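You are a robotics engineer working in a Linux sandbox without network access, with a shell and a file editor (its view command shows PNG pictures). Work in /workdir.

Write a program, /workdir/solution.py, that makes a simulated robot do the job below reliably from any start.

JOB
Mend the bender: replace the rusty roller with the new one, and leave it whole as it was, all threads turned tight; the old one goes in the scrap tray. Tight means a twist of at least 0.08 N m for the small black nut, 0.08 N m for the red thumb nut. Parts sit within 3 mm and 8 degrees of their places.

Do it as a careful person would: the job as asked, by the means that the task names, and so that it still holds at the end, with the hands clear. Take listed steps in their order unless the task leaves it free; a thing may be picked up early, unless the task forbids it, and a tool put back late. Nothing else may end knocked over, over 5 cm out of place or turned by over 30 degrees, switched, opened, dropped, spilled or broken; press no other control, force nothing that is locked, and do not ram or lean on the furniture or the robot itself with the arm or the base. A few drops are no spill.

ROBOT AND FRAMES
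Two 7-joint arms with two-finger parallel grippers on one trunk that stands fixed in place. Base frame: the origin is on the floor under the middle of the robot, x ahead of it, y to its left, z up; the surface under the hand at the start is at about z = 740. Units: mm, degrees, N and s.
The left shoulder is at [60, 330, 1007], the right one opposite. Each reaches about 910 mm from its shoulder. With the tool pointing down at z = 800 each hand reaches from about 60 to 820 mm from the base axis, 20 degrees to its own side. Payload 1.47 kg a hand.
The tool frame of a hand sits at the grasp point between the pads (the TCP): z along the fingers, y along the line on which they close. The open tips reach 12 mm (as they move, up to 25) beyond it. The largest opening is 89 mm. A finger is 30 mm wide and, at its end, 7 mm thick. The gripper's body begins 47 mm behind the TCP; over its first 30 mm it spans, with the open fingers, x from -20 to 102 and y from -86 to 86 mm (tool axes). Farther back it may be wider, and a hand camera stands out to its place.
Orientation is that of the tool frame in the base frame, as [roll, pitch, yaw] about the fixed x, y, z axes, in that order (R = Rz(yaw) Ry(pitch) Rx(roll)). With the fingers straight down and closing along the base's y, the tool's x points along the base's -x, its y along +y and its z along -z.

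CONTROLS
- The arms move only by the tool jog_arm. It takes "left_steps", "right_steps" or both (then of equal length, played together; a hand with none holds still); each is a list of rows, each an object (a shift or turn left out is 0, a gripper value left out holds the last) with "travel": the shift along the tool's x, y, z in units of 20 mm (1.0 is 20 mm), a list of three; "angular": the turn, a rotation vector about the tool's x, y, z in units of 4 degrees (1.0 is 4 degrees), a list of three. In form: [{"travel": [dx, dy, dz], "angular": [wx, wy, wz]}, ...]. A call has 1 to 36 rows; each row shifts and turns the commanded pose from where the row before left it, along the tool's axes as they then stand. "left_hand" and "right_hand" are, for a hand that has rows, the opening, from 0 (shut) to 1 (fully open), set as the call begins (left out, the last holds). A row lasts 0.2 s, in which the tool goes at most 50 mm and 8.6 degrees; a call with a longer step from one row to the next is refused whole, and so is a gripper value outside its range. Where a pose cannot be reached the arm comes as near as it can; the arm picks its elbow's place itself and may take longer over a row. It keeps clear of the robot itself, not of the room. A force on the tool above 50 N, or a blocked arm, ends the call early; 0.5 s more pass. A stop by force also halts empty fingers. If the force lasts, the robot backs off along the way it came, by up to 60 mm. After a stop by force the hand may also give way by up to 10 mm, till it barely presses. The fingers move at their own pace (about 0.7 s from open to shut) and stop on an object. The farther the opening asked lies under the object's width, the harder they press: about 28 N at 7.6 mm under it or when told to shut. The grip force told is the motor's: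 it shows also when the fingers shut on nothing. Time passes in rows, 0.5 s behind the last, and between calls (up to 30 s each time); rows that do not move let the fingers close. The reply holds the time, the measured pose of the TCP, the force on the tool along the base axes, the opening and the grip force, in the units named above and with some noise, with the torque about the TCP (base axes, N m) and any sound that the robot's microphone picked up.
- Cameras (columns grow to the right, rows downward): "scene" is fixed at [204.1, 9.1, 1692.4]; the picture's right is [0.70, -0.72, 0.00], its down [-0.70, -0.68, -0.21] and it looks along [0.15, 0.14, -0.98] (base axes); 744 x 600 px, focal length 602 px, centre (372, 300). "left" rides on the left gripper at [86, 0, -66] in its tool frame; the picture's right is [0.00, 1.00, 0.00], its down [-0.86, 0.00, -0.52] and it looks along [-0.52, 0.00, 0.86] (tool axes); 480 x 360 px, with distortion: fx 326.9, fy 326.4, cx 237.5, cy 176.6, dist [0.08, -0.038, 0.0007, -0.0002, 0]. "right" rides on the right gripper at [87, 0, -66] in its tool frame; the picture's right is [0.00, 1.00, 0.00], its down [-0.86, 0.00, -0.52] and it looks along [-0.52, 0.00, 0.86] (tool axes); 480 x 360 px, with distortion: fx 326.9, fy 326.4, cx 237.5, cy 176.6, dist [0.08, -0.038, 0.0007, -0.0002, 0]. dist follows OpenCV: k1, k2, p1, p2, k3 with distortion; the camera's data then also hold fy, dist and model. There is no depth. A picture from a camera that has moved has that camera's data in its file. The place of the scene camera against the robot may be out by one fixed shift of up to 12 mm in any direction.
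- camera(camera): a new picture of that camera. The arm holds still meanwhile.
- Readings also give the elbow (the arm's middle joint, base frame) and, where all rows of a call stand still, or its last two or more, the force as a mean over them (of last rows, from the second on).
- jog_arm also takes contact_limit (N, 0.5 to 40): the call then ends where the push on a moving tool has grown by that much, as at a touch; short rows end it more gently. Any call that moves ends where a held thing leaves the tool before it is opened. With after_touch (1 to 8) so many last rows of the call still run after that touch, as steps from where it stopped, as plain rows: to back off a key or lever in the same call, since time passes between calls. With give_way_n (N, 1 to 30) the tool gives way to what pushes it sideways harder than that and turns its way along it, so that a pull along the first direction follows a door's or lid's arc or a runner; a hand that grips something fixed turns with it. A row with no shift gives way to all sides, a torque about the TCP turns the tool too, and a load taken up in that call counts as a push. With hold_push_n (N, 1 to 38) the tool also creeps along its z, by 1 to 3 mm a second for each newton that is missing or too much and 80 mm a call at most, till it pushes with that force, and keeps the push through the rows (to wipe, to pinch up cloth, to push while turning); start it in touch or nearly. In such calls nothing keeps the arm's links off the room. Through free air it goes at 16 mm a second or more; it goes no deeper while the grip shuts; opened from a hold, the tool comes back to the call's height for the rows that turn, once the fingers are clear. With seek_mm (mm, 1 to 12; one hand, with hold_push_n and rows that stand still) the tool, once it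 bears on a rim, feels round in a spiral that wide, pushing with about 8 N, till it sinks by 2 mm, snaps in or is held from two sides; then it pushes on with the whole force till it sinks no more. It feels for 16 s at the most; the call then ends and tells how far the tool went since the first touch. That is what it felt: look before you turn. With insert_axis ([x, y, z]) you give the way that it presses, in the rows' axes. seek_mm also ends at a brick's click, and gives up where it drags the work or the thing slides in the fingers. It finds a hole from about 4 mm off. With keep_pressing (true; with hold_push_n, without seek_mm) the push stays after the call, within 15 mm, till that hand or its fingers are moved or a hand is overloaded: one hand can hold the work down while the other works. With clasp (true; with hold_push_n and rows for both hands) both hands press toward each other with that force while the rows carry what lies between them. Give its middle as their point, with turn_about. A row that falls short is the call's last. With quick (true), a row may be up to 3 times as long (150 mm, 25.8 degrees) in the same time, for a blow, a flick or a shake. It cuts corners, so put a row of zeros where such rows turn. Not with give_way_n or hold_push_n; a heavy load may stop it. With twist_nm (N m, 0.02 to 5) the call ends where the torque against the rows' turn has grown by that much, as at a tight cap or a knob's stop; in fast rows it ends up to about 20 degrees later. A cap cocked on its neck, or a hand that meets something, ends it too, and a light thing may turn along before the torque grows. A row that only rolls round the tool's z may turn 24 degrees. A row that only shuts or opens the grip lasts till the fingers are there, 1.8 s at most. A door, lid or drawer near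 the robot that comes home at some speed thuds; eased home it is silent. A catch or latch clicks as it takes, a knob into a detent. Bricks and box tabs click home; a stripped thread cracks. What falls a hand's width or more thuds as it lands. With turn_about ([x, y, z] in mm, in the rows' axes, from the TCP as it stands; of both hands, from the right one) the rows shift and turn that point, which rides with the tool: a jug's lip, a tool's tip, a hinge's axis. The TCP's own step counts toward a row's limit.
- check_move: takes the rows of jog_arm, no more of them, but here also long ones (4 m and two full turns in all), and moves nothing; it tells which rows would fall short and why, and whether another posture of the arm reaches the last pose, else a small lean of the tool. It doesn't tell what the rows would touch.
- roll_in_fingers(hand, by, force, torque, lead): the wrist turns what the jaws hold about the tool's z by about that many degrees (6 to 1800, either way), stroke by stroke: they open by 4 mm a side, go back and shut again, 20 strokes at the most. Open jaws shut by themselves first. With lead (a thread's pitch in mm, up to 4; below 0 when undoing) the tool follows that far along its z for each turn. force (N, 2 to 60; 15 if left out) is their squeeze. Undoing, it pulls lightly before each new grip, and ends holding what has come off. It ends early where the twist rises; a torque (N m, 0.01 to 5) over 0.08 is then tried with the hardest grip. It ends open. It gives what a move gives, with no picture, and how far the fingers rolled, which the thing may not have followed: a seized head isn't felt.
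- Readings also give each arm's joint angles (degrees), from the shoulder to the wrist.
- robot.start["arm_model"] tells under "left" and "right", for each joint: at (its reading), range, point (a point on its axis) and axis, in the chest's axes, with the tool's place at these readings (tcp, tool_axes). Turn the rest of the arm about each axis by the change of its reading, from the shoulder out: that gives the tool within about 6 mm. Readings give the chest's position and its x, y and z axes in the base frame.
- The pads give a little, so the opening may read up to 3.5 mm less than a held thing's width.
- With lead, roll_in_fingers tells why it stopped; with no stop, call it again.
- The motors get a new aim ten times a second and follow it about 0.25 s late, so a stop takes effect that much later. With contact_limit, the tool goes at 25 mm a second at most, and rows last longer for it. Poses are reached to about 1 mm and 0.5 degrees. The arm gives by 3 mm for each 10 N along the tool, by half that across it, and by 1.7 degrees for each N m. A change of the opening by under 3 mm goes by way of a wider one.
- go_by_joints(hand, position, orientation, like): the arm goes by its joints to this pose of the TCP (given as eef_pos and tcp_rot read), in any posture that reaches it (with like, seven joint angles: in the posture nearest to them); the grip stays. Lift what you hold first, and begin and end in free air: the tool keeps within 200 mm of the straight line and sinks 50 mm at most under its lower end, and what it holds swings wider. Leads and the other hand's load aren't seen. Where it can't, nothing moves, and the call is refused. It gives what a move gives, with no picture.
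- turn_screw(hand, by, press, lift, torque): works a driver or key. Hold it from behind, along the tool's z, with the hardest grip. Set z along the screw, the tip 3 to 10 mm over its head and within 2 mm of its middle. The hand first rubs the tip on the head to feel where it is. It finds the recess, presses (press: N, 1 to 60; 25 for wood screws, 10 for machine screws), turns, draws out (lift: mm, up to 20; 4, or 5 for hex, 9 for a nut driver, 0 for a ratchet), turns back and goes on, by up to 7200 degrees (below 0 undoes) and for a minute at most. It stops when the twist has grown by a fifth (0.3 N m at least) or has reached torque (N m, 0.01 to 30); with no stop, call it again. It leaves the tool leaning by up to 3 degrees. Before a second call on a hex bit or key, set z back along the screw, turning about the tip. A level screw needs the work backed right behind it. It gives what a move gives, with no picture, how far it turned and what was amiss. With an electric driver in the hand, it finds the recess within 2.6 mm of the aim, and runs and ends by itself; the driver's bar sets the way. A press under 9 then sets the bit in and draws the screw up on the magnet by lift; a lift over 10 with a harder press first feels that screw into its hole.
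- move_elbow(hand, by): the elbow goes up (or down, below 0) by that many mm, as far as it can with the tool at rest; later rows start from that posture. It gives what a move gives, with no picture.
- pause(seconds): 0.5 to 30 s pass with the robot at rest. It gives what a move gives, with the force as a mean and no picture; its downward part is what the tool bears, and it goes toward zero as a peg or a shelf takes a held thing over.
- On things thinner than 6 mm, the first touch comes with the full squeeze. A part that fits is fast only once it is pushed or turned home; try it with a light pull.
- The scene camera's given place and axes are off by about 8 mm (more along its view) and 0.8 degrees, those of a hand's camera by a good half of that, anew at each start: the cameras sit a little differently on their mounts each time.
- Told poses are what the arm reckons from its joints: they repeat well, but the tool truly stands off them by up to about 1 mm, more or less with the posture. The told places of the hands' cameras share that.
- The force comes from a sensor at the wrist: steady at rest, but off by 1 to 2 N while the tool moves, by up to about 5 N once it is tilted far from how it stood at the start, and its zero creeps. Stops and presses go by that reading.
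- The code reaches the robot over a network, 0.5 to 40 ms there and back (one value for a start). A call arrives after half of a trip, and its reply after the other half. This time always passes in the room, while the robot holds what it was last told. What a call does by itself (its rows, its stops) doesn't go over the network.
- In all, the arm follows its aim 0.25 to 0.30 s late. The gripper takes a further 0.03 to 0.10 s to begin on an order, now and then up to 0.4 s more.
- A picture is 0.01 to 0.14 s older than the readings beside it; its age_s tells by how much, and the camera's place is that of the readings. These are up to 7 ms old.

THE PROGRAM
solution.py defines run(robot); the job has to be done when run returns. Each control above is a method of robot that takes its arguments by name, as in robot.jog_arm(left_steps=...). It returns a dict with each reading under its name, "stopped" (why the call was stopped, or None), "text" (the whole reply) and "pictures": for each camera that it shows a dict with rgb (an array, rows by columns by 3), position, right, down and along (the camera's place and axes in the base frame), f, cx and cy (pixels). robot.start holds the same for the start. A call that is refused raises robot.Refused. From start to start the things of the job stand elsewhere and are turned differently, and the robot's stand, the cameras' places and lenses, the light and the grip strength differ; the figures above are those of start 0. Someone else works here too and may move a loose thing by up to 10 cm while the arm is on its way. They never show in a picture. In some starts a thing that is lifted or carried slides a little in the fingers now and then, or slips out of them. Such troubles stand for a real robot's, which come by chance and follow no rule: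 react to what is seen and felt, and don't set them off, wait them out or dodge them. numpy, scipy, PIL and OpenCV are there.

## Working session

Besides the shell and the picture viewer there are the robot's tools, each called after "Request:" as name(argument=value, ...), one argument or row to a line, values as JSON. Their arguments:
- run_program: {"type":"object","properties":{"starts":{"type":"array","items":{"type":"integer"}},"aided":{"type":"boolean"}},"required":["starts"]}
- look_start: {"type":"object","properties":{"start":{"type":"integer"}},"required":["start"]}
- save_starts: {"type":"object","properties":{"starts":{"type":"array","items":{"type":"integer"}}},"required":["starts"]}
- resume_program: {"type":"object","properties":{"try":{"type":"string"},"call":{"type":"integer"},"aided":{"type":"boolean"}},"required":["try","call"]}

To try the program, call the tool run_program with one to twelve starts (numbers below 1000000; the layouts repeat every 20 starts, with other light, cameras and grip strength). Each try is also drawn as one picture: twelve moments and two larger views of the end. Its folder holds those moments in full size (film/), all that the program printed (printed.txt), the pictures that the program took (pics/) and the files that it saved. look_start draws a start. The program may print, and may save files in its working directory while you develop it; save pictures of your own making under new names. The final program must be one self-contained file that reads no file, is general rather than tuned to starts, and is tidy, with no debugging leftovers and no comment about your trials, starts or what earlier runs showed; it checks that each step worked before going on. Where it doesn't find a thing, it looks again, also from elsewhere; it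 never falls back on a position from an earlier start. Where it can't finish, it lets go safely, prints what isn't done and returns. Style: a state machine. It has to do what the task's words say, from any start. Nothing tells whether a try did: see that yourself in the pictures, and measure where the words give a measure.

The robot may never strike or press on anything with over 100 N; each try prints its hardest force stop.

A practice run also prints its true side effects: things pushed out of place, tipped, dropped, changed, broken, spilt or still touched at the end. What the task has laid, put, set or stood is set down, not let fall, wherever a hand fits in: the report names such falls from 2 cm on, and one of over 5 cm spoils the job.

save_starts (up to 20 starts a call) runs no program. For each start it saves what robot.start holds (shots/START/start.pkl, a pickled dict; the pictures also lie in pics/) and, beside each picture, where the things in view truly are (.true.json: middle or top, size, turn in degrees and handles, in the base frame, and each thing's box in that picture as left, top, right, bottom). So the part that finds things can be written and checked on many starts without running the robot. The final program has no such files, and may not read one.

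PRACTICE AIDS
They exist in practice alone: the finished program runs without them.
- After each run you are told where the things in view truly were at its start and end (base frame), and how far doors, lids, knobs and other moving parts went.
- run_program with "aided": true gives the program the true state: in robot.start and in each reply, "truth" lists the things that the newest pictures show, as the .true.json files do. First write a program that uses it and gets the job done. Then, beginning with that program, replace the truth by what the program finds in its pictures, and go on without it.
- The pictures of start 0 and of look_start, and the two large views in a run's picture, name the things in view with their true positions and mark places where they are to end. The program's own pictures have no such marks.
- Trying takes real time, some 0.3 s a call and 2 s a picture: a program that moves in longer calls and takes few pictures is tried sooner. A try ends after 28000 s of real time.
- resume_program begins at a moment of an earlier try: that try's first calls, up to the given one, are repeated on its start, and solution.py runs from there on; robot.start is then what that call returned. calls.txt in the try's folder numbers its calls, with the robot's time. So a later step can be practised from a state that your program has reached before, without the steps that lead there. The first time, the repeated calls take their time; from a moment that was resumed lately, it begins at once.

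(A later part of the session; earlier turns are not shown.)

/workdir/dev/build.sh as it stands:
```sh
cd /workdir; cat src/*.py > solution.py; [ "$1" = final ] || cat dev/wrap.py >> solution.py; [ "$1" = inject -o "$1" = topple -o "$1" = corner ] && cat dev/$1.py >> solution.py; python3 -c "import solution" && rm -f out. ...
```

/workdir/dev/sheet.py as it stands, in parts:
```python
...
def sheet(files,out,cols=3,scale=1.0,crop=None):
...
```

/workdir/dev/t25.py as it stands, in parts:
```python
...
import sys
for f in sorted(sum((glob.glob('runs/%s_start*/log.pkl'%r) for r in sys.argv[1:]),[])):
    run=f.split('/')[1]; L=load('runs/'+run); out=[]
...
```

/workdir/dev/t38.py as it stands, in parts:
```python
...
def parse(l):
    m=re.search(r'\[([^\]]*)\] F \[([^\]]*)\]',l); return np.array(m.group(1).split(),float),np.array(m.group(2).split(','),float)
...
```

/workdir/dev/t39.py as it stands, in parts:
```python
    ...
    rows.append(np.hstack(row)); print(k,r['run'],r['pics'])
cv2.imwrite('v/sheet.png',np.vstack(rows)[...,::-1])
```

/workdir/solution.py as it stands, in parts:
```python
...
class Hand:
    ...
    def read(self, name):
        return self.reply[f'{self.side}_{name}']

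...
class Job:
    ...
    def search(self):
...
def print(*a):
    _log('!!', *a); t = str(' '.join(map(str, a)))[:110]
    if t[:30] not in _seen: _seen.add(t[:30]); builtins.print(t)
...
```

```bash
cd /workdir && cp -r src dev/src_043 && sh dev/build.sh final && sed -n 1,60p src/b_shapes.py && python3 - <<'EOF'
import ast,re,collections
s=open('solution.py').read(); t=ast.parse(s)
names=[]
for n in ast.walk(t):
    if isinstance(n,(ast.FunctionDef,ast.ClassDef)): names.append(n.name)
for n in t.body:
    if isinstance(n,ast.Assign):
        for x in ast.walk(n.targets[0]):
            if isinstance(x,ast.Name): names.append(x.id)
print('unused:',[n for n in set(names) if len(re.findall(r'\b%s\b'%n,s))<2])
print('dups:',[n for n,c in collections.Counter(names).items() if c>1])
print([l for l in s.split('\n') if re.search(r'open\(|truth|pickle|aided|TODO|debug|trial|run \d',l)])
print(s.count('\n\n\n\n'), max(map(len,s.split('\n'))))
EOF
grep -n "#" solution.py | grep -v "# ----" | cut -c1-150
```

```text
1858 solution.py

# ---------------------------------------------------------------- shapes

ASKEW = 9.0             # least tilt of a part that does not count as upright
TOPPLED = 60.0          # least tilt from which it does not fall back on its foot


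class Block:
    """An upright prism with rounded corners, open at the top if it has a wall.

    A hole only adds its rims to a shape's edges.
    """

    def __init__(self, half_x, half_y, corner, low, high, x=0.0, y=0.0, hole=False, wall=0.0):
        self.core = np.array([half_x - corner, half_y - corner])
        self.middle, self.corner = np.array([x, y], float), corner
        self.low, self.high, self.hole, self.wall = low, high, hole, wall
        spacing = float(np.clip((half_x + half_y) / 12, 1.0, 4.0))
        count = max(2, round(math.pi / 2 * corner / spacing))
        points, normals = [], []
        for side, sign in enumerate([(1, 1), (-1, 1), (-1, -1), (1, -1)]):
            outward, along = heading(90 * side)[:2], heading(90 * side + 90)[:2]
            half = self.core[(side + 1) % 2]
            for at in np.linspace(-half, half, round(2 * half / spacing) + 2)[1:-1]:
                points.append(outward * (self.core[side % 2] + corner) + along * at)
                normals.append(outward)
            for angle in 90 * (side + (np.arange(count) + 0.5) / count):
                points.append(self.core * sign + corner * heading(angle)[:2])
                normals.append(heading(angle)[:2])
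        self.outline, self.normals = np.array(points) + self.middle, np.array(normals)
        self.levels = np.linspace(low, high, max(1, round((high - low) / spacing)) + 2)[1:-1]

    def beside(self, points):
        """Signed distance of points from the block's outline, as seen from above."""
        q = np.abs(points[..., :2] - self.middle) - self.core
        return np.linalg.norm(np.maximum(q, 0), axis=-1) + np.minimum(q.max(-1), 0) - self.corner

    def distance(self, points):
        """Signed distance of points from the block's skin."""
        side, below = self.beside(points), self.low - points[..., 2]
        solid = np.maximum(side, np.maximum(below, points[..., 2] - self.high))
        return np.maximum(solid, np.minimum(-side, -below) - self.wall) if self.wall else solid

    def rims(self, every=1):
        outline = self.outline[::every]
        return np.vstack([np.c_[outline, np.full(len(outline), z)] for z in (self.low, self.high)])

    def lifted(self, rise):
        halves = self.core + self.corner
        return Block(*halves, self.corner, self.low + rise, self.high + rise, *self.middle, self.hole)

    def edges(self, eye):
        """Points on the rims and on the two contour lines seen from eye, with their tangents."""
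        tangents = np.c_[-self.normals[:, 1], self.normals[:, 0], np.zeros(len(self.normals))]
        points = [np.c_[self.outline, np.full(len(self.outline), z)] for z in {self.low, self.high}]
        ways = [tangents] * len(points)
        facing = ((eye[:2] - self.outline) * self.normals).sum(1)
        for i in np.flatnonzero(facing * np.roll(facing, -1) < 0) if not self.hole else []:
            j = (i + 1) % len(facing)
            share = facing[i] / (facing[i] - facing[j])
unused: []
dups: ['sightings', 'run', '__init__', 'distance', 'skin', 'grip_at']
['        def is_open(way):']
0 120
83:ASKEW = 9.0             # least tilt of a part that does not count as upright
84:TOPPLED = 60.0          # least tilt from which it does not fall back on its foot
164:    period: float = 0.0        # it looks the same after a turn by this much; 0 if it is round
165:    holds: tuple = ()          # how it is held; the last one serves when it has toppled
166:    seat: float = 0.0          # height of its foot over the table when it is home on the post
167:    side_tilt: float = 90.0    # its tilt when it lies on its side
168:    place: str = 'lost'        # post, hand, loose, tray or lost
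395:MOUNT_DEPTHS = (0, 12, -12)     # first guesses at how far the camera sits ahead of its told place
1008:        if thing is self.new:   # on its side it mirrors the wood, so its colour tells little
1066:SURE = 0.35             # least score of a thing in a close view
1067:OVERVIEW = 510.0        # height of the camera over the table for a wide view
1068:CRUISE = 46.0           # least height over the table at which the hand or its load goes sideways
1069:OVER_POST = 92.0        # height over the table at which a part goes to and from the post
1070:PLAY = 14.0             # how much wider than a part the fingers open
1071:SLIDE = 5.5             # how far a part may have slid down in the fingers; what it can catch on is higher
1072:DRAG = 35.0             # how far a part is drawn out of a corner
1074:LEAN_RANGE = (-35, 50)  # how far the hand can lean close to the table
1092:        self.part = None                    # the thing that the next state works on
1093:        self.held, self.grasp = None, None  # the part in the fingers, and its pose in the tool's axes
1095:        self.source = []                    # the points where the held part was taken up
1096:        self.misses = []                    # the grips that have failed since the last good one
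1097:        self.nut_level = None               # height of the shut fingers on the tight thumb nut
```

Request:
run_program(
  starts=[1000,1001,1002,1003,1004,1005,1006,1007,1008,1009,1010,1011],
)

```text
start 1000: the program ran to its end; ended at 694 s after 278 calls; force stops 0; side effects: none; picture: runs/044_start1000/film.png
truly, at the start (base frame, mm): new roller middle [392.0, -86.0, 758.0], turned -131.0 degrees; brass guide roller middle [426.0, 103.0, 767.0], turned -90.0 degrees; brass guide roller middle [426.0, 37.0, 767.0], turned -90.0 degrees; crank middle [403.0, 35.0, 805.0], turned -90.0 degrees; white spacer middle [403.0, 70.0, 802.0], turned -90.0 degrees; small black nut middle [426.0, 103.0, 779.0], turned -90.0 degrees; small black nut middle [426.0, 37.0, 779.0], turned -90.0 degrees; red thumb nut middle [403.0, 70.0, 813.0], turned -90.0 degrees; rusty roller middle [403.0, 70.0, 778.0], turned -90.0 degrees; scrap top [349.0, 266.0, 744.0], turned -125.0 degrees; scrap tray middle [349.0, 266.0, 754.0], turned -125.0 degrees; pick carton middle [403.0, -240.0, 749.0], turned -82.0 degrees; wax tin middle [323.0, -250.0, 749.0], turned -90.0 degrees; knob carton middle [483.0, -250.0, 752.0], turned -96.0 degrees; bender leaflet middle [700.0, 191.0, 873.0], turned -84.0 degrees; pickup carton middle [568.0, -240.0, 753.0], turned -86.0 degrees
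truly, at the end (base frame, mm): new roller middle [403.0, 70.0, 778.0], turned -90.0 degrees; brass guide roller middle [426.0, 103.0, 767.0], turned -90.0 degrees; brass guide roller middle [426.0, 37.0, 767.0], turned -90.0 degrees; crank middle [403.0, 35.0, 805.0], turned -91.0 degrees; white spacer middle [403.0, 70.0, 802.0], turned -54.0 degrees; small black nut middle [426.0, 103.0, 779.0], turned -90.0 degrees; small black nut middle [426.0, 37.0, 779.0], turned -90.0 degrees; red thumb nut middle [403.0, 70.0, 813.0], turned -91.0 degrees; rusty roller middle [350.0, 266.0, 762.0], turned -116.0 degrees; scrap top [349.0, 266.0, 744.0], turned -125.0 degrees; scrap tray middle [349.0, 266.0, 754.0], turned -125.0 degrees; bender leaflet middle [700.0, 191.0, 873.0], turned -84.0 degrees
truly, parts that move: blue card box inner wall turns from 90 (shut) to 0 (open) degrees: 0 at the start, 0 to 0 on the way, 0 at the end; blue card box wall top turns from 90 (shut) to 0 (open) degrees: 0 at the start, 0 to 0 on the way, 0 at the end; blue card box front wall turns from 90 (shut) to 0 (open) degrees: -0 at the start, -0 to -0 on the way, -0 at the end; blue card box right front ear turns from 90 (shut) to 0 (open) degrees: -0 at the start, -0 to -0 on the way, -0 at the end
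The bender is mended and the rusty roller is in the scrap tray.

start 1001: the program ran to its end; ended at 789 s after 344 calls; force stops 0; side effects: none; picture: runs/044_start1001/film.png
truly, at the start (base frame, mm): new roller middle [438.0, 119.0, 758.0], turned 168.0 degrees; brass guide roller middle [376.0, 53.0, 767.0], turned -90.0 degrees; brass guide roller middle [376.0, -13.0, 767.0], turned -90.0 degrees; crank middle [353.0, -15.0, 805.0], turned -90.0 degrees; white spacer middle [353.0, 20.0, 802.0], turned -90.0 degrees; small black nut middle [376.0, 53.0, 779.0], turned -90.0 degrees; small black nut middle [376.0, -13.0, 779.0], turned -90.0 degrees; red thumb nut middle [353.0, 20.0, 813.0], turned -90.0 degrees; rusty roller middle [353.0, 20.0, 778.0], turned -90.0 degrees; scrap top [307.0, 247.0, 744.0], turned -60.0 degrees; bender leaflet middle [592.0, 130.0, 873.0], turned -91.0 degrees; scrap tray middle [307.0, 247.0, 754.0], turned -60.0 degrees; pick carton middle [353.0, -290.0, 749.0], turned -82.0 degrees; knob carton middle [433.0, -300.0, 752.0], turned -96.0 degrees; pickup carton middle [518.0, -290.0, 753.0], turned -86.0 degrees
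truly, at the end (base frame, mm): new roller middle [353.0, 20.0, 778.0], turned -90.0 degrees; brass guide roller middle [376.0, 53.0, 767.0], turned -90.0 degrees; brass guide roller middle [376.0, -13.0, 767.0], turned -90.0 degrees; crank middle [353.0, -14.0, 805.0], turned -90.0 degrees; white spacer middle [353.0, 20.0, 802.0], turned 117.0 degrees; small black nut middle [376.0, 53.0, 779.0], turned -90.0 degrees; small black nut middle [376.0, -13.0, 779.0], turned -90.0 degrees; red thumb nut middle [353.0, 20.0, 813.0], turned -61.0 degrees; rusty roller middle [307.0, 248.0, 762.0], turned -113.0 degrees; scrap top [307.0, 247.0, 744.0], turned -60.0 degrees; bender leaflet middle [592.0, 130.0, 873.0], turned -91.0 degrees; scrap tray middle [307.0, 247.0, 754.0], turned -60.0 degrees
lift: stopped in row 7 (right hand): the force on the tool changed by as much as was asked
put_on: stopped in row 9 (right hand): the held thing left the tool
put_on: the new roller has slid in the fingers
The bender is mended and the rusty roller is in the scrap tray.

start 1002: the program ran to its end; ended at 716 s after 295 calls; force stops 0; side effects: none; picture: runs/044_start1002/film.png
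truly, at the start (base frame, mm): new roller middle [536.0, -17.0, 758.0], turned 98.0 degrees; brass guide roller middle [426.0, 103.0, 767.0], turned -90.0 degrees; brass guide roller middle [426.0, 37.0, 767.0], turned -90.0 degrees; crank middle [403.0, 36.0, 805.0], turned -90.0 degrees; white spacer middle [403.0, 70.0, 802.0], turned -90.0 degrees; small black nut middle [426.0, 103.0, 779.0], turned -90.0 degrees; small black nut middle [426.0, 37.0, 779.0], turned -90.0 degrees; red thumb nut middle [403.0, 70.0, 813.0], turned -90.0 degrees; rusty roller middle [403.0, 70.0, 778.0], turned -90.0 degrees; scrap top [329.0, 254.0, 744.0], turned -68.0 degrees; scrap tray middle [329.0, 254.0, 754.0], turned -68.0 degrees; bender leaflet middle [703.0, 129.0, 873.0], turned -94.0 degrees; knob carton middle [483.0, -250.0, 752.0], turned -96.0 degrees; pick carton middle [403.0, -240.0, 749.0], turned -82.0 degrees; pickup carton middle [568.0, -240.0, 753.0], turned -86.0 degrees; wax tin middle [323.0, -250.0, 749.0], turned -90.0 degrees
truly, at the end (base frame, mm): new roller middle [403.0, 70.0, 778.0], turned 90.0 degrees; brass guide roller middle [426.0, 103.0, 767.0], turned -90.0 degrees; brass guide roller middle [426.0, 37.0, 767.0], turned -90.0 degrees; crank middle [403.0, 36.0, 805.0], turned -90.0 degrees; white spacer middle [403.0, 70.0, 802.0], turned 29.0 degrees; small black nut middle [426.0, 103.0, 779.0], turned -90.0 degrees; small black nut middle [426.0, 37.0, 779.0], turned -90.0 degrees; red thumb nut middle [403.0, 70.0, 813.0], turned -91.0 degrees; rusty roller middle [330.0, 254.0, 762.0], turned -115.0 degrees; scrap top [329.0, 254.0, 744.0], turned -68.0 degrees; scrap tray middle [329.0, 254.0, 754.0], turned -68.0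 degrees; bender leaflet middle [703.0, 129.0, 873.0], turned -94.0 degrees
truly, parts that move: blue card box inner wall turns from 90 (shut) to 0 (open) degrees: 0 at the start, 0 to 0 on the way, 0 at the end
put_on: stopped in row 1 (right hand): the held thing left the tool
The bender is mended and the rusty roller is in the scrap tray.

start 1003: the program ran to its end; ended at 658 s after 273 calls; force stops 0; side effects: none; picture: runs/044_start1003/film.png
truly, at the start (base frame, mm): new roller middle [255.0, -102.0, 758.0], turned 53.0 degrees; brass guide roller middle [376.0, 153.0, 767.0], turned -90.0 degrees; brass guide roller middle [376.0, 87.0, 767.0], turned -90.0 degrees; crank middle [353.0, 86.0, 805.0], turned -90.0 degrees; white spacer middle [353.0, 120.0, 802.0], turned -90.0 degrees; small black nut middle [376.0, 153.0, 779.0], turned -90.0 degrees; small black nut middle [376.0, 87.0, 779.0], turned -90.0 degrees; red thumb nut middle [353.0, 120.0, 813.0], turned -90.0 degrees; rusty roller middle [353.0, 120.0, 778.0], turned -90.0 degrees; scrap top [353.0, 367.0, 744.0], turned -73.0 degrees; scrap tray middle [353.0, 367.0, 754.0], turned -73.0 degrees; pick carton middle [353.0, -190.0, 749.0], turned -82.0 degrees; knob carton middle [433.0, -200.0, 752.0], turned -96.0 degrees; pickup carton middle [518.0, -190.0, 753.0], turned -86.0 degrees; wax tin middle [273.0, -200.0, 749.0], turned -90.0 degrees; bender leaflet middle [655.0, 228.0, 873.0], turned -92.0 degrees
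truly, at the end (base frame, mm): new roller middle [353.0, 120.0, 778.0], turned 90.0 degrees; brass guide roller middle [376.0, 153.0, 767.0], turned -90.0 degrees; brass guide roller middle [376.0, 87.0, 767.0], turned -90.0 degrees; crank middle [353.0, 86.0, 805.0], turned -90.0 degrees; white spacer middle [353.0, 120.0, 802.0], turned 82.0 degrees; small black nut middle [376.0, 153.0, 779.0], turned -90.0 degrees; small black nut middle [376.0, 87.0, 779.0], turned -90.0 degrees; red thumb nut middle [353.0, 120.0, 813.0], turned -1.0 degrees; rusty roller middle [354.0, 367.0, 762.0], turned -113.0 degrees; scrap top [353.0, 367.0, 744.0], turned -73.0 degrees; scrap tray middle [353.0, 367.0, 754.0], turned -73.0 degrees; bender leaflet middle [655.0, 228.0, 873.0], turned -92.0 degrees
truly, parts that move: blue card box inner wall turns from 90 (shut) to 0 (open) degrees: 0 at the start, 0 to 0 on the way, 0 at the end; blue card box right front ear turns from 90 (shut) to 0 (open) degrees: -0 at the start, -0 to -0 on the way, -0 at the end
The bender is mended and the rusty roller is in the scrap tray.

start 1004: the program ran to its end; ended at 662 s after 271 calls; force stops 0; side effects: none; picture: runs/044_start1004/film.png
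truly, at the start (base frame, mm): new roller middle [409.0, -29.0, 758.0], turned 178.0 degrees; brass guide roller middle [426.0, 153.0, 767.0], turned -90.0 degrees; brass guide roller middle [426.0, 87.0, 767.0], turned -90.0 degrees; crank middle [403.0, 85.0, 805.0], turned -90.0 degrees; white spacer middle [403.0, 120.0, 802.0], turned -90.0 degrees; small black nut middle [426.0, 153.0, 779.0], turned -90.0 degrees; small black nut middle [426.0, 87.0, 779.0], turned -90.0 degrees; red thumb nut middle [403.0, 120.0, 813.0], turned -90.0 degrees; rusty roller middle [403.0, 120.0, 778.0], turned -90.0 degrees; scrap top [458.0, 304.0, 744.0], turned -108.0 degrees; scrap tray middle [458.0, 304.0, 754.0], turned -108.0 degrees; knob carton middle [483.0, -200.0, 752.0], turned -96.0 degrees; pick carton middle [403.0, -190.0, 749.0], turned -82.0 degrees; pickup carton middle [568.0, -190.0, 753.0], turned -86.0 degrees; bender leaflet middle [709.0, 162.0, 873.0], turned -76.0 degrees; wax tin middle [323.0, -200.0, 749.0], turned -90.0 degrees
truly, at the end (base frame, mm): new roller middle [403.0, 120.0, 778.0], turned 180.0 degrees; brass guide roller middle [426.0, 153.0, 767.0], turned -90.0 degrees; brass guide roller middle [426.0, 87.0, 767.0], turned -90.0 degrees; crank middle [403.0, 86.0, 805.0], turned -91.0 degrees; white spacer middle [403.0, 120.0, 802.0], turned 36.0 degrees; small black nut middle [426.0, 153.0, 779.0], turned -90.0 degrees; small black nut middle [426.0, 87.0, 779.0], turned -90.0 degrees; red thumb nut middle [403.0, 120.0, 813.0], turned -61.0 degrees; rusty roller middle [457.0, 303.0, 762.0], turned -122.0 degrees; scrap top [458.0, 304.0, 744.0], turned -108.0 degrees; scrap tray middle [458.0, 304.0, 754.0], turned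 -108.0 degrees; bender leaflet middle [709.0, 162.0, 873.0], turned -76.0 degrees
truly, parts that move: blue card box inner wall turns from 90 (shut) to 0 (open) degrees: 0 at the start, 0 to 0 on the way, 0 at the end; blue card box wall top turns from 90 (shut) to 0 (open) degrees: 0 at the start, 0 to 0 on the way, 0 at the end
The bender is mended and the rusty roller is in the scrap tray.

start 1005: the program ran to its end; ended at 708 s after 274 calls; force stops 0; side effects: none; picture: runs/044_start1005/film.png
truly, at the start (base frame, mm): new roller middle [322.0, -108.0, 758.0], turned 178.0 degrees; brass guide roller middle [376.0, 53.0, 767.0], turned -90.0 degrees; brass guide roller middle [376.0, -13.0, 767.0], turned -90.0 degrees; crank middle [353.0, -14.0, 805.0], turned -90.0 degrees; white spacer middle [353.0, 20.0, 802.0], turned -90.0 degrees; small black nut middle [376.0, 53.0, 779.0], turned -90.0 degrees; small black nut middle [376.0, -13.0, 779.0], turned -90.0 degrees; red thumb nut middle [353.0, 20.0, 813.0], turned -90.0 degrees; rusty roller middle [353.0, 20.0, 778.0], turned -90.0 degrees; scrap top [403.0, 243.0, 744.0], turned -111.0 degrees; knob carton middle [433.0, -300.0, 752.0], turned -96.0 degrees; bender leaflet middle [638.0, 4.0, 873.0], turned -104.0 degrees; pickup carton middle [518.0, -290.0, 753.0], turned -86.0 degrees; pick carton middle [353.0, -290.0, 749.0], turned -82.0 degrees; scrap tray middle [403.0, 243.0, 754.0], turned -111.0 degrees; wax tin middle [273.0, -300.0, 749.0], turned -90.0 degrees
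truly, at the end (base frame, mm): new roller middle [353.0, 20.0, 778.0], turned -180.0 degrees; brass guide roller middle [376.0, 53.0, 767.0], turned -90.0 degrees; brass guide roller middle [376.0, -13.0, 767.0], turned -90.0 degrees; crank middle [353.0, -14.0, 805.0], turned -90.0 degrees; white spacer middle [353.0, 20.0, 802.0], turned 114.0 degrees; small black nut middle [376.0, 53.0, 779.0], turned -90.0 degrees; small black nut middle [376.0, -13.0, 779.0], turned -90.0 degrees; red thumb nut middle [353.0, 20.0, 813.0], turned -16.0 degrees; rusty roller middle [403.0, 244.0, 762.0], turned -121.0 degrees; scrap top [403.0, 243.0, 744.0], turned -111.0 degrees; scrap tray middle [403.0, 243.0, 754.0], turned -111.0 degrees; bender leaflet middle [638.0, 4.0, 873.0], turned -104.0 degrees
truly, parts that move: blue card box inner wall turns from 90 (shut) to 0 (open) degrees: 0 at the start, 0 to 0 on the way, 0 at the end
The bender is mended and the rusty roller is in the scrap tray.

start 1006: the program ran to its end; ended at 670 s after 272 calls; force stops 0; side effects: none; picture: runs/044_start1006/film.png
truly, at the start (base frame, mm): new roller middle [335.0, -51.0, 758.0], turned -62.0 degrees; brass guide roller middle [376.0, 153.0, 767.0], turned -90.0 degrees; brass guide roller middle [376.0, 87.0, 767.0], turned -90.0 degrees; crank middle [353.0, 85.0, 805.0], turned -90.0 degrees; small black nut middle [376.0, 153.0, 779.0], turned -90.0 degrees; small black nut middle [376.0, 87.0, 779.0], turned -90.0 degrees; red thumb nut middle [353.0, 120.0, 813.0], turned -90.0 degrees; rusty roller middle [353.0, 120.0, 778.0], turned -90.0 degrees; scrap top [376.0, 305.0, 744.0], turned -109.0 degrees; pickup carton middle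 [518.0, -190.0, 753.0], turned -86.0 degrees; bender leaflet middle [661.0, 193.0, 873.0], turned -92.0 degrees; scrap tray middle [376.0, 305.0, 754.0], turned -109.0 degrees; knob carton middle [433.0, -200.0, 752.0], turned -96.0 degrees; pick carton middle [353.0, -190.0, 749.0], turned -82.0 degrees; wax tin middle [273.0, -200.0, 749.0], turned -90.0 degrees; blue card box inner wall middle [403.0, -321.0, 741.0], turned to 0.0 degrees (shut 90.0, open 0.0)
truly, at the end (base frame, mm): new roller middle [353.0, 120.0, 778.0], turned -90.0 degrees; brass guide roller middle [376.0, 153.0, 767.0], turned -90.0 degrees; brass guide roller middle [376.0, 87.0, 767.0], turned -90.0 degrees; crank middle [353.0, 86.0, 805.0], turned -90.0 degrees; small black nut middle [376.0, 153.0, 779.0], turned -90.0 degrees; small black nut middle [376.0, 87.0, 779.0], turned -90.0 degrees; red thumb nut middle [353.0, 120.0, 813.0], turned -1.0 degrees; rusty roller middle [376.0, 305.0, 762.0], turned -116.0 degrees; scrap top [376.0, 305.0, 744.0], turned -109.0 degrees; scrap tray middle [376.0, 305.0, 754.0], turned -109.0 degrees; bender leaflet middle [661.0, 193.0, 873.0], turned -92.0 degrees
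truly, parts that move: blue card box inner wall turns from 90 (shut) to 0 (open) degrees: 0 at the start, 0 to 0 on the way, 0 at the end; blue card box wall top turns from 90 (shut) to 0 (open) degrees: 0 at the start, 0 to 0 on the way, 0 at the end; blue card box front wall turns from 90 (shut) to 0 (open) degrees: -0 at the start, -0 to -0 on the way, -0 at the end
The bender is mended and the rusty roller is in the scrap tray.

start 1007: the program ran to its end; ended at 667 s after 262 calls; force stops 0; side effects: none; picture: runs/044_start1007/film.png
truly, at the start (base frame, mm): new roller middle [310.0, 130.0, 758.0], turned -6.0 degrees; brass guide roller middle [376.0, 53.0, 767.0], turned -90.0 degrees; brass guide roller middle [376.0, -13.0, 767.0], turned -90.0 degrees; crank middle [353.0, -14.0, 805.0], turned -90.0 degrees; white spacer middle [353.0, 20.0, 802.0], turned -90.0 degrees; small black nut middle [376.0, 53.0, 779.0], turned -90.0 degrees; small black nut middle [376.0, -13.0, 779.0], turned -90.0 degrees; red thumb nut middle [353.0, 20.0, 813.0], turned -90.0 degrees; rusty roller middle [353.0, 20.0, 778.0], turned -90.0 degrees; scrap top [304.0, 252.0, 744.0], turned -124.0 degrees; bender leaflet middle [581.0, 146.0, 873.0], turned -92.0 degrees; scrap tray middle [304.0, 252.0, 754.0], turned -124.0 degrees; pick carton middle [353.0, -290.0, 749.0], turned -82.0 degrees; knob carton middle [433.0, -300.0, 752.0], turned -96.0 degrees; wax tin middle [273.0, -300.0, 749.0], turned -90.0 degrees; pickup carton middle [518.0, -290.0, 753.0], turned -86.0 degrees
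truly, at the end (base frame, mm): new roller middle [353.0, 20.0, 778.0], turned 0.0 degrees; brass guide roller middle [376.0, 53.0, 767.0], turned -90.0 degrees; brass guide roller middle [376.0, -13.0, 767.0], turned -90.0 degrees; crank middle [353.0, -15.0, 805.0], turned -90.0 degrees; white spacer middle [353.0, 20.0, 802.0], turned 119.0 degrees; small black nut middle [376.0, 53.0, 779.0], turned -90.0 degrees; small black nut middle [376.0, -13.0, 779.0], turned -90.0 degrees; red thumb nut middle [353.0, 20.0, 813.0], turned -61.0 degrees; rusty roller middle [304.0, 252.0, 762.0], turned -113.0 degrees; scrap top [304.0, 252.0, 744.0], turned -124.0 degrees; bender leaflet middle [581.0, 146.0, 873.0], turned -92.0 degrees; scrap tray middle [304.0, 252.0, 754.0], turned -124.0 degrees
The bender is mended and the rusty roller is in the scrap tray.

start 1008: the program ran to its end; ended at 675 s after 259 calls; force stops 0; side effects: none; picture: runs/044_start1008/film.png
truly, at the start (base frame, mm): new roller middle [251.0, 5.0, 758.0], turned 173.0 degrees; brass guide roller middle [376.0, 53.0, 767.0], turned -90.0 degrees; brass guide roller middle [376.0, -13.0, 767.0], turned -90.0 degrees; crank middle [353.0, -14.0, 805.0], turned -90.0 degrees; white spacer middle [353.0, 20.0, 802.0], turned -90.0 degrees; small black nut middle [376.0, 53.0, 779.0], turned -90.0 degrees; small black nut middle [376.0, -13.0, 779.0], turned -90.0 degrees; red thumb nut middle [353.0, 20.0, 813.0], turned -90.0 degrees; rusty roller middle [353.0, 20.0, 778.0], turned -90.0 degrees; scrap top [380.0, 206.0, 744.0], turned -101.0 degrees; scrap tray middle [380.0, 206.0, 754.0], turned -101.0 degrees; bender leaflet middle [654.0, 21.0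, 873.0], turned -87.0 degrees; pick carton middle [353.0, -290.0, 749.0], turned -82.0 degrees; knob carton middle [433.0, -300.0, 752.0], turned -96.0 degrees; wax tin middle [273.0, -300.0, 749.0], turned -90.0 degrees; pickup carton middle [518.0, -290.0, 753.0], turned -86.0 degrees
truly, at the end (base frame, mm): new roller middle [353.0, 20.0, 778.0], turned -180.0 degrees; brass guide roller middle [376.0, 53.0, 767.0], turned -90.0 degrees; brass guide roller middle [376.0, -13.0, 767.0], turned -90.0 degrees; crank middle [353.0, -14.0, 805.0], turned -90.0 degrees; white spacer middle [353.0, 20.0, 802.0], turned -21.0 degrees; small black nut middle [376.0, 53.0, 779.0], turned -90.0 degrees; small black nut middle [376.0, -13.0, 779.0], turned -90.0 degrees; red thumb nut middle [353.0, 20.0, 813.0], turned -1.0 degrees; rusty roller middle [379.0, 206.0, 762.0], turned -121.0 degrees; scrap top [380.0, 206.0, 744.0], turned -101.0 degrees; scrap tray middle [380.0, 206.0, 754.0], turned -101.0 degrees; bender leaflet middle [654.0, 21.0, 873.0], turned -87.0 degrees
The bender is mended and the rusty roller is in the scrap tray.

start 1009: the program ran to its end; ended at 695 s after 268 calls; force stops 0; side effects: none; picture: runs/044_start1009/film.png
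truly, at the start (base frame, mm): new roller middle [333.0, -187.0, 758.0], turned 58.0 degrees; brass guide roller middle [376.0, 53.0, 767.0], turned -90.0 degrees; brass guide roller middle [376.0, -13.0, 767.0], turned -90.0 degrees; crank middle [353.0, -14.0, 805.0], turned -90.0 degrees; white spacer middle [353.0, 20.0, 802.0], turned -90.0 degrees; small black nut middle [376.0, 53.0, 779.0], turned -90.0 degrees; small black nut middle [376.0, -13.0, 779.0], turned -90.0 degrees; red thumb nut middle [353.0, 20.0, 813.0], turned -90.0 degrees; rusty roller middle [353.0, 20.0, 778.0], turned -90.0 degrees; scrap top [307.0, 208.0, 744.0], turned -121.0 degrees; scrap tray middle [307.0, 208.0, 754.0], turned -121.0 degrees; bender leaflet middle [621.0, 116.0, 873.0], turned -91.0 degrees; knob carton middle [433.0, -300.0, 752.0], turned -96.0 degrees; pickup carton middle [518.0, -290.0, 753.0], turned -86.0 degrees; pick carton middle [353.0, -290.0, 749.0], turned -82.0 degrees; wax tin middle [273.0, -300.0, 749.0], turned -90.0 degrees
truly, at the end (base frame, mm): new roller middle [353.0, 20.0, 778.0], turned 90.0 degrees; brass guide roller middle [376.0, 53.0, 767.0], turned -90.0 degrees; brass guide roller middle [376.0, -13.0, 767.0], turned -90.0 degrees; crank middle [353.0, -14.0, 805.0], turned -91.0 degrees; white spacer middle [353.0, 20.0, 802.0], turned 51.0 degrees; small black nut middle [376.0, 53.0, 779.0], turned -90.0 degrees; small black nut middle [376.0, -13.0, 779.0], turned -90.0 degrees; red thumb nut middle [353.0, 20.0, 813.0], turned -1.0 degrees; rusty roller middle [306.0, 208.0, 762.0], turned -114.0 degrees; scrap top [307.0, 208.0, 744.0], turned -121.0 degrees; scrap tray middle [307.0, 208.0, 754.0], turned -121.0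 degrees; bender leaflet middle [621.0, 116.0, 873.0], turned -91.0 degrees
truly, parts that move: blue card box inner wall turns from 90 (shut) to 0 (open) degrees: 0 at the start, 0 to 0 on the way, 0 at the end; blue card box left front ear turns from 90 (shut) to 0 (open) degrees: -0 at the start, -0 to -0 on the way, -0 at the end; blue card box wall top turns from 90 (shut) to 0 (open) degrees: 0 at the start, 0 to 0 on the way, 0 at the end
The bender is mended and the rusty roller is in the scrap tray.

start 1010: the program ran to its end; ended at 663 s after 261 calls; force stops 0; side effects: none; picture: runs/044_start1010/film.png
truly, at the start (base frame, mm): new roller middle [553.0, 51.0, 758.0], turned -75.0 degrees; brass guide roller middle [476.0, 53.0, 767.0], turned -90.0 degrees; brass guide roller middle [476.0, -13.0, 767.0], turned -90.0 degrees; crank middle [453.0, -14.0, 805.0], turned -90.0 degrees; white spacer middle [453.0, 20.0, 802.0], turned -90.0 degrees; small black nut middle [476.0, 53.0, 779.0], turned -90.0 degrees; small black nut middle [476.0, -13.0, 779.0], turned -90.0 degrees; red thumb nut middle [453.0, 20.0, 813.0], turned -90.0 degrees; rusty roller middle [453.0, 20.0, 778.0], turned -90.0 degrees; scrap top [456.0, 249.0, 744.0], turned -109.0 degrees; pick carton middle [453.0, -290.0, 749.0], turned -82.0 degrees; wax tin middle [373.0, -300.0, 749.0], turned -90.0 degrees; knob carton middle [533.0, -300.0, 752.0], turned -96.0 degrees; pickup carton middle [618.0, -290.0, 753.0], turned -86.0 degrees; scrap tray middle [456.0, 249.0, 754.0], turned -109.0 degrees; blue card box inner wall middle [503.0, -421.0, 741.0], turned to 0.0 degrees (shut 90.0, open 0.0)
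truly, at the end (base frame, mm): new roller middle [453.0, 20.0, 778.0], turned -91.0 degrees; brass guide roller middle [476.0, 53.0, 767.0], turned -90.0 degrees; brass guide roller middle [476.0, -13.0, 767.0], turned -90.0 degrees; crank middle [453.0, -14.0, 805.0], turned -91.0 degrees; white spacer middle [453.0, 20.0, 802.0], turned 97.0 degrees; small black nut middle [476.0, 53.0, 779.0], turned -90.0 degrees; small black nut middle [476.0, -13.0, 779.0], turned -90.0 degrees; red thumb nut middle [453.0, 20.0, 813.0], turned -92.0 degrees; rusty roller middle [456.0, 249.0, 762.0], turned -124.0 degrees; scrap top [456.0, 249.0, 744.0], turned -109.0 degrees; scrap tray middle [456.0, 249.0, 754.0], turned -109.0 degrees; bender leaflet middle [719.0, 161.0, 873.0], turned -98.0 degrees
truly, parts that move: blue card box inner wall turns from 90 (shut) to 0 (open) degrees: 0 at the start, 0 to 0 on the way, 0 at the end; blue card box wall top turns from 90 (shut) to 0 (open) degrees: 0 at the start, 0 to 0 on the way, 0 at the end
The bender is mended and the rusty roller is in the scrap tray.

start 1011: the program ran to its end; ended at 645 s after 259 calls; force stops 0; side effects: none; picture: runs/044_start1011/film.png
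truly, at the start (base frame, mm): new roller middle [483.0, 112.0, 758.0], turned 29.0 degrees; brass guide roller middle [376.0, 53.0, 767.0], turned -90.0 degrees; brass guide roller middle [376.0, -13.0, 767.0], turned -90.0 degrees; crank middle [353.0, -15.0, 805.0], turned -90.0 degrees; small black nut middle [376.0, 53.0, 779.0], turned -90.0 degrees; small black nut middle [376.0, -13.0, 779.0], turned -90.0 degrees; red thumb nut middle [353.0, 20.0, 813.0], turned -90.0 degrees; rusty roller middle [353.0, 20.0, 778.0], turned -90.0 degrees; scrap top [360.0, 246.0, 744.0], turned -82.0 degrees; scrap tray middle [360.0, 246.0, 754.0], turned -82.0 degrees; pick carton middle [353.0, -290.0, 749.0], turned -82.0 degrees; knob carton middle [433.0, -300.0, 752.0], turned -96.0 degrees; wax tin middle [273.0, -300.0, 749.0], turned -90.0 degrees; pickup carton middle [518.0, -290.0, 753.0], turned -86.0 degrees; bender leaflet middle [668.0, 95.0, 873.0], turned -101.0 degrees
truly, at the end (base frame, mm): new roller middle [353.0, 20.0, 778.0], turned 0.0 degrees; brass guide roller middle [376.0, 53.0, 767.0], turned -90.0 degrees; brass guide roller middle [376.0, -13.0, 767.0], turned -90.0 degrees; crank middle [354.0, -15.0, 805.0], turned -90.0 degrees; small black nut middle [376.0, 53.0, 779.0], turned -90.0 degrees; small black nut middle [376.0, -13.0, 779.0], turned -90.0 degrees; red thumb nut middle [353.0, 20.0, 813.0], turned -1.0 degrees; rusty roller middle [361.0, 246.0, 762.0], turned -118.0 degrees; scrap top [360.0, 246.0, 744.0], turned -82.0 degrees; scrap tray middle [360.0, 246.0, 754.0], turned -82.0 degrees; bender leaflet middle [668.0, 95.0, 873.0], turned -101.0 degrees
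The bender is mended and the rusty roller is in the scrap tray.
```

```bash
cd /workdir && cp solution.py dev/final_044.py && ls runs/044_start1006 runs/044_start1006/pics | tail -22 && tail -22 runs/044_start1006/calls.txt | cut -c1-260
```

```text
241_right.json
241_right.png
246_right.json
246_right.png
250_right.json
250_right.png
254_right.json
254_right.png
265_right.json
265_right.png
269_right.json
269_right.png
281_right.json
281_right.png
285_right.json
285_right.png
291_right.json
291_right.png
294_right.json
294_right.png
298_right.json
298_right.png
251 648.1 s jog_arm
252 649.9 s jog_arm
253 649.9 s camera
254 650.8 s jog_arm
255 652.5 s jog_arm
256 653.5 s jog_arm
257 653.5 s camera
258 654.9 s jog_arm
259 655.8 s jog_arm
260 656.8 s jog_arm
261 657.6 s move_elbow
262 659.8 s jog_arm
263 659.9 s camera
264 660.2 s check_move
265 664.6 s jog_arm
266 664.6 s camera
267 664.7 s check_move
268 664.7 s check_move
269 667.5 s jog_arm
270 667.5 s camera
271 668.1 s check_move
272 670.2 s jog_arm
```

```bash
cd /workdir && cat > dev/ends.py <<'EOF'
# ends.py run: the inspection picture (third from last) of every start of a run
import glob,sys,cv2,numpy as np
ims=[]
for d in sorted(glob.glob('runs/%s_start*'%sys.argv[1])):
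    f=sorted(glob.glob(d+'/pics/*_right.png'))[-3]
    im=cv2.resize(cv2.imread(f)[50:260,110:390],(400,300),interpolation=cv2.INTER_CUBIC)
    cv2.putText(im,d.split('start')[1],(5,22),0,0.8,(255,255,255),2); ims.append(im)
while len(ims)%4: ims.append(ims[0]*0)
cv2.imwrite('v/sheet.png',np.vstack([np.hstack(ims[k:k+4]) for k in range(0,len(ims),4)]))
EOF
python3 dev/ends.py 044
```

```text
(no output)
```

View /workdir/v/sheet.png

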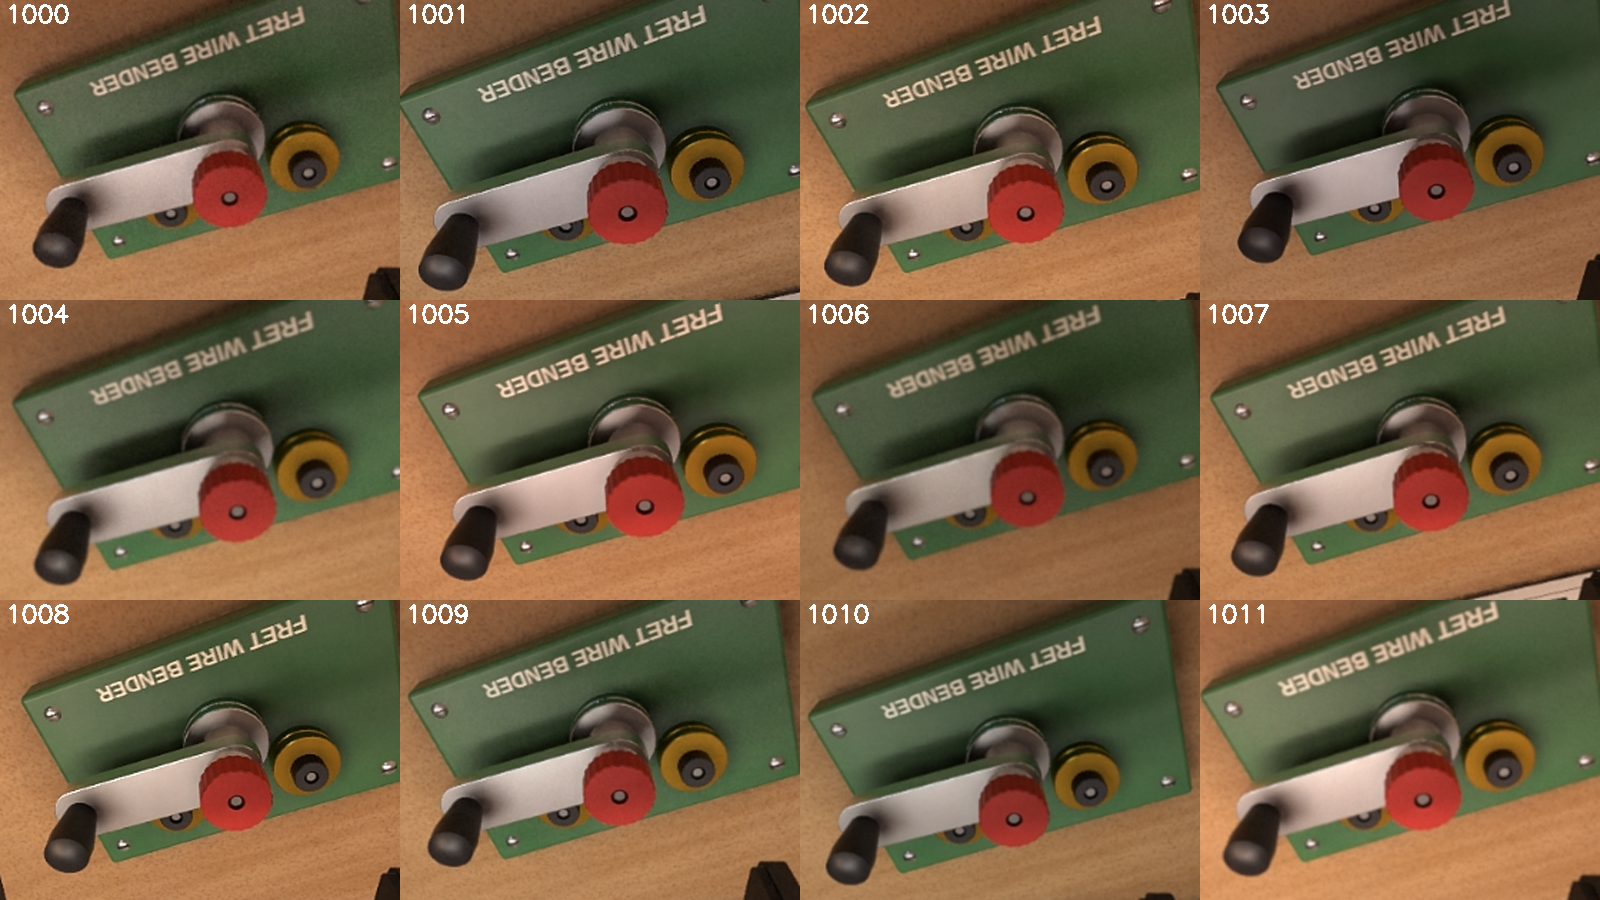

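```bash
cd /workdir && cat > dev/spacer.py <<'EOF'
import glob,sys,cv2,numpy as np
rows=[]
for d in sys.argv[1:]:
    fs=sorted(glob.glob('runs/'+d+'/pics/*_right.png'))[-11:-6]
    row=[cv2.resize(cv2.imread(f),(360,270)) for f in fs]
    cv2.putText(row[0],d,(5,22),0,0.7,(255,255,255),2); rows.append(np.hstack(row))
cv2.imwrite('v/sheet.png',np.vstack(rows))
EOF
python3 dev/spacer.py 044_start1006 044_start1011
```

```text
(no output)
```

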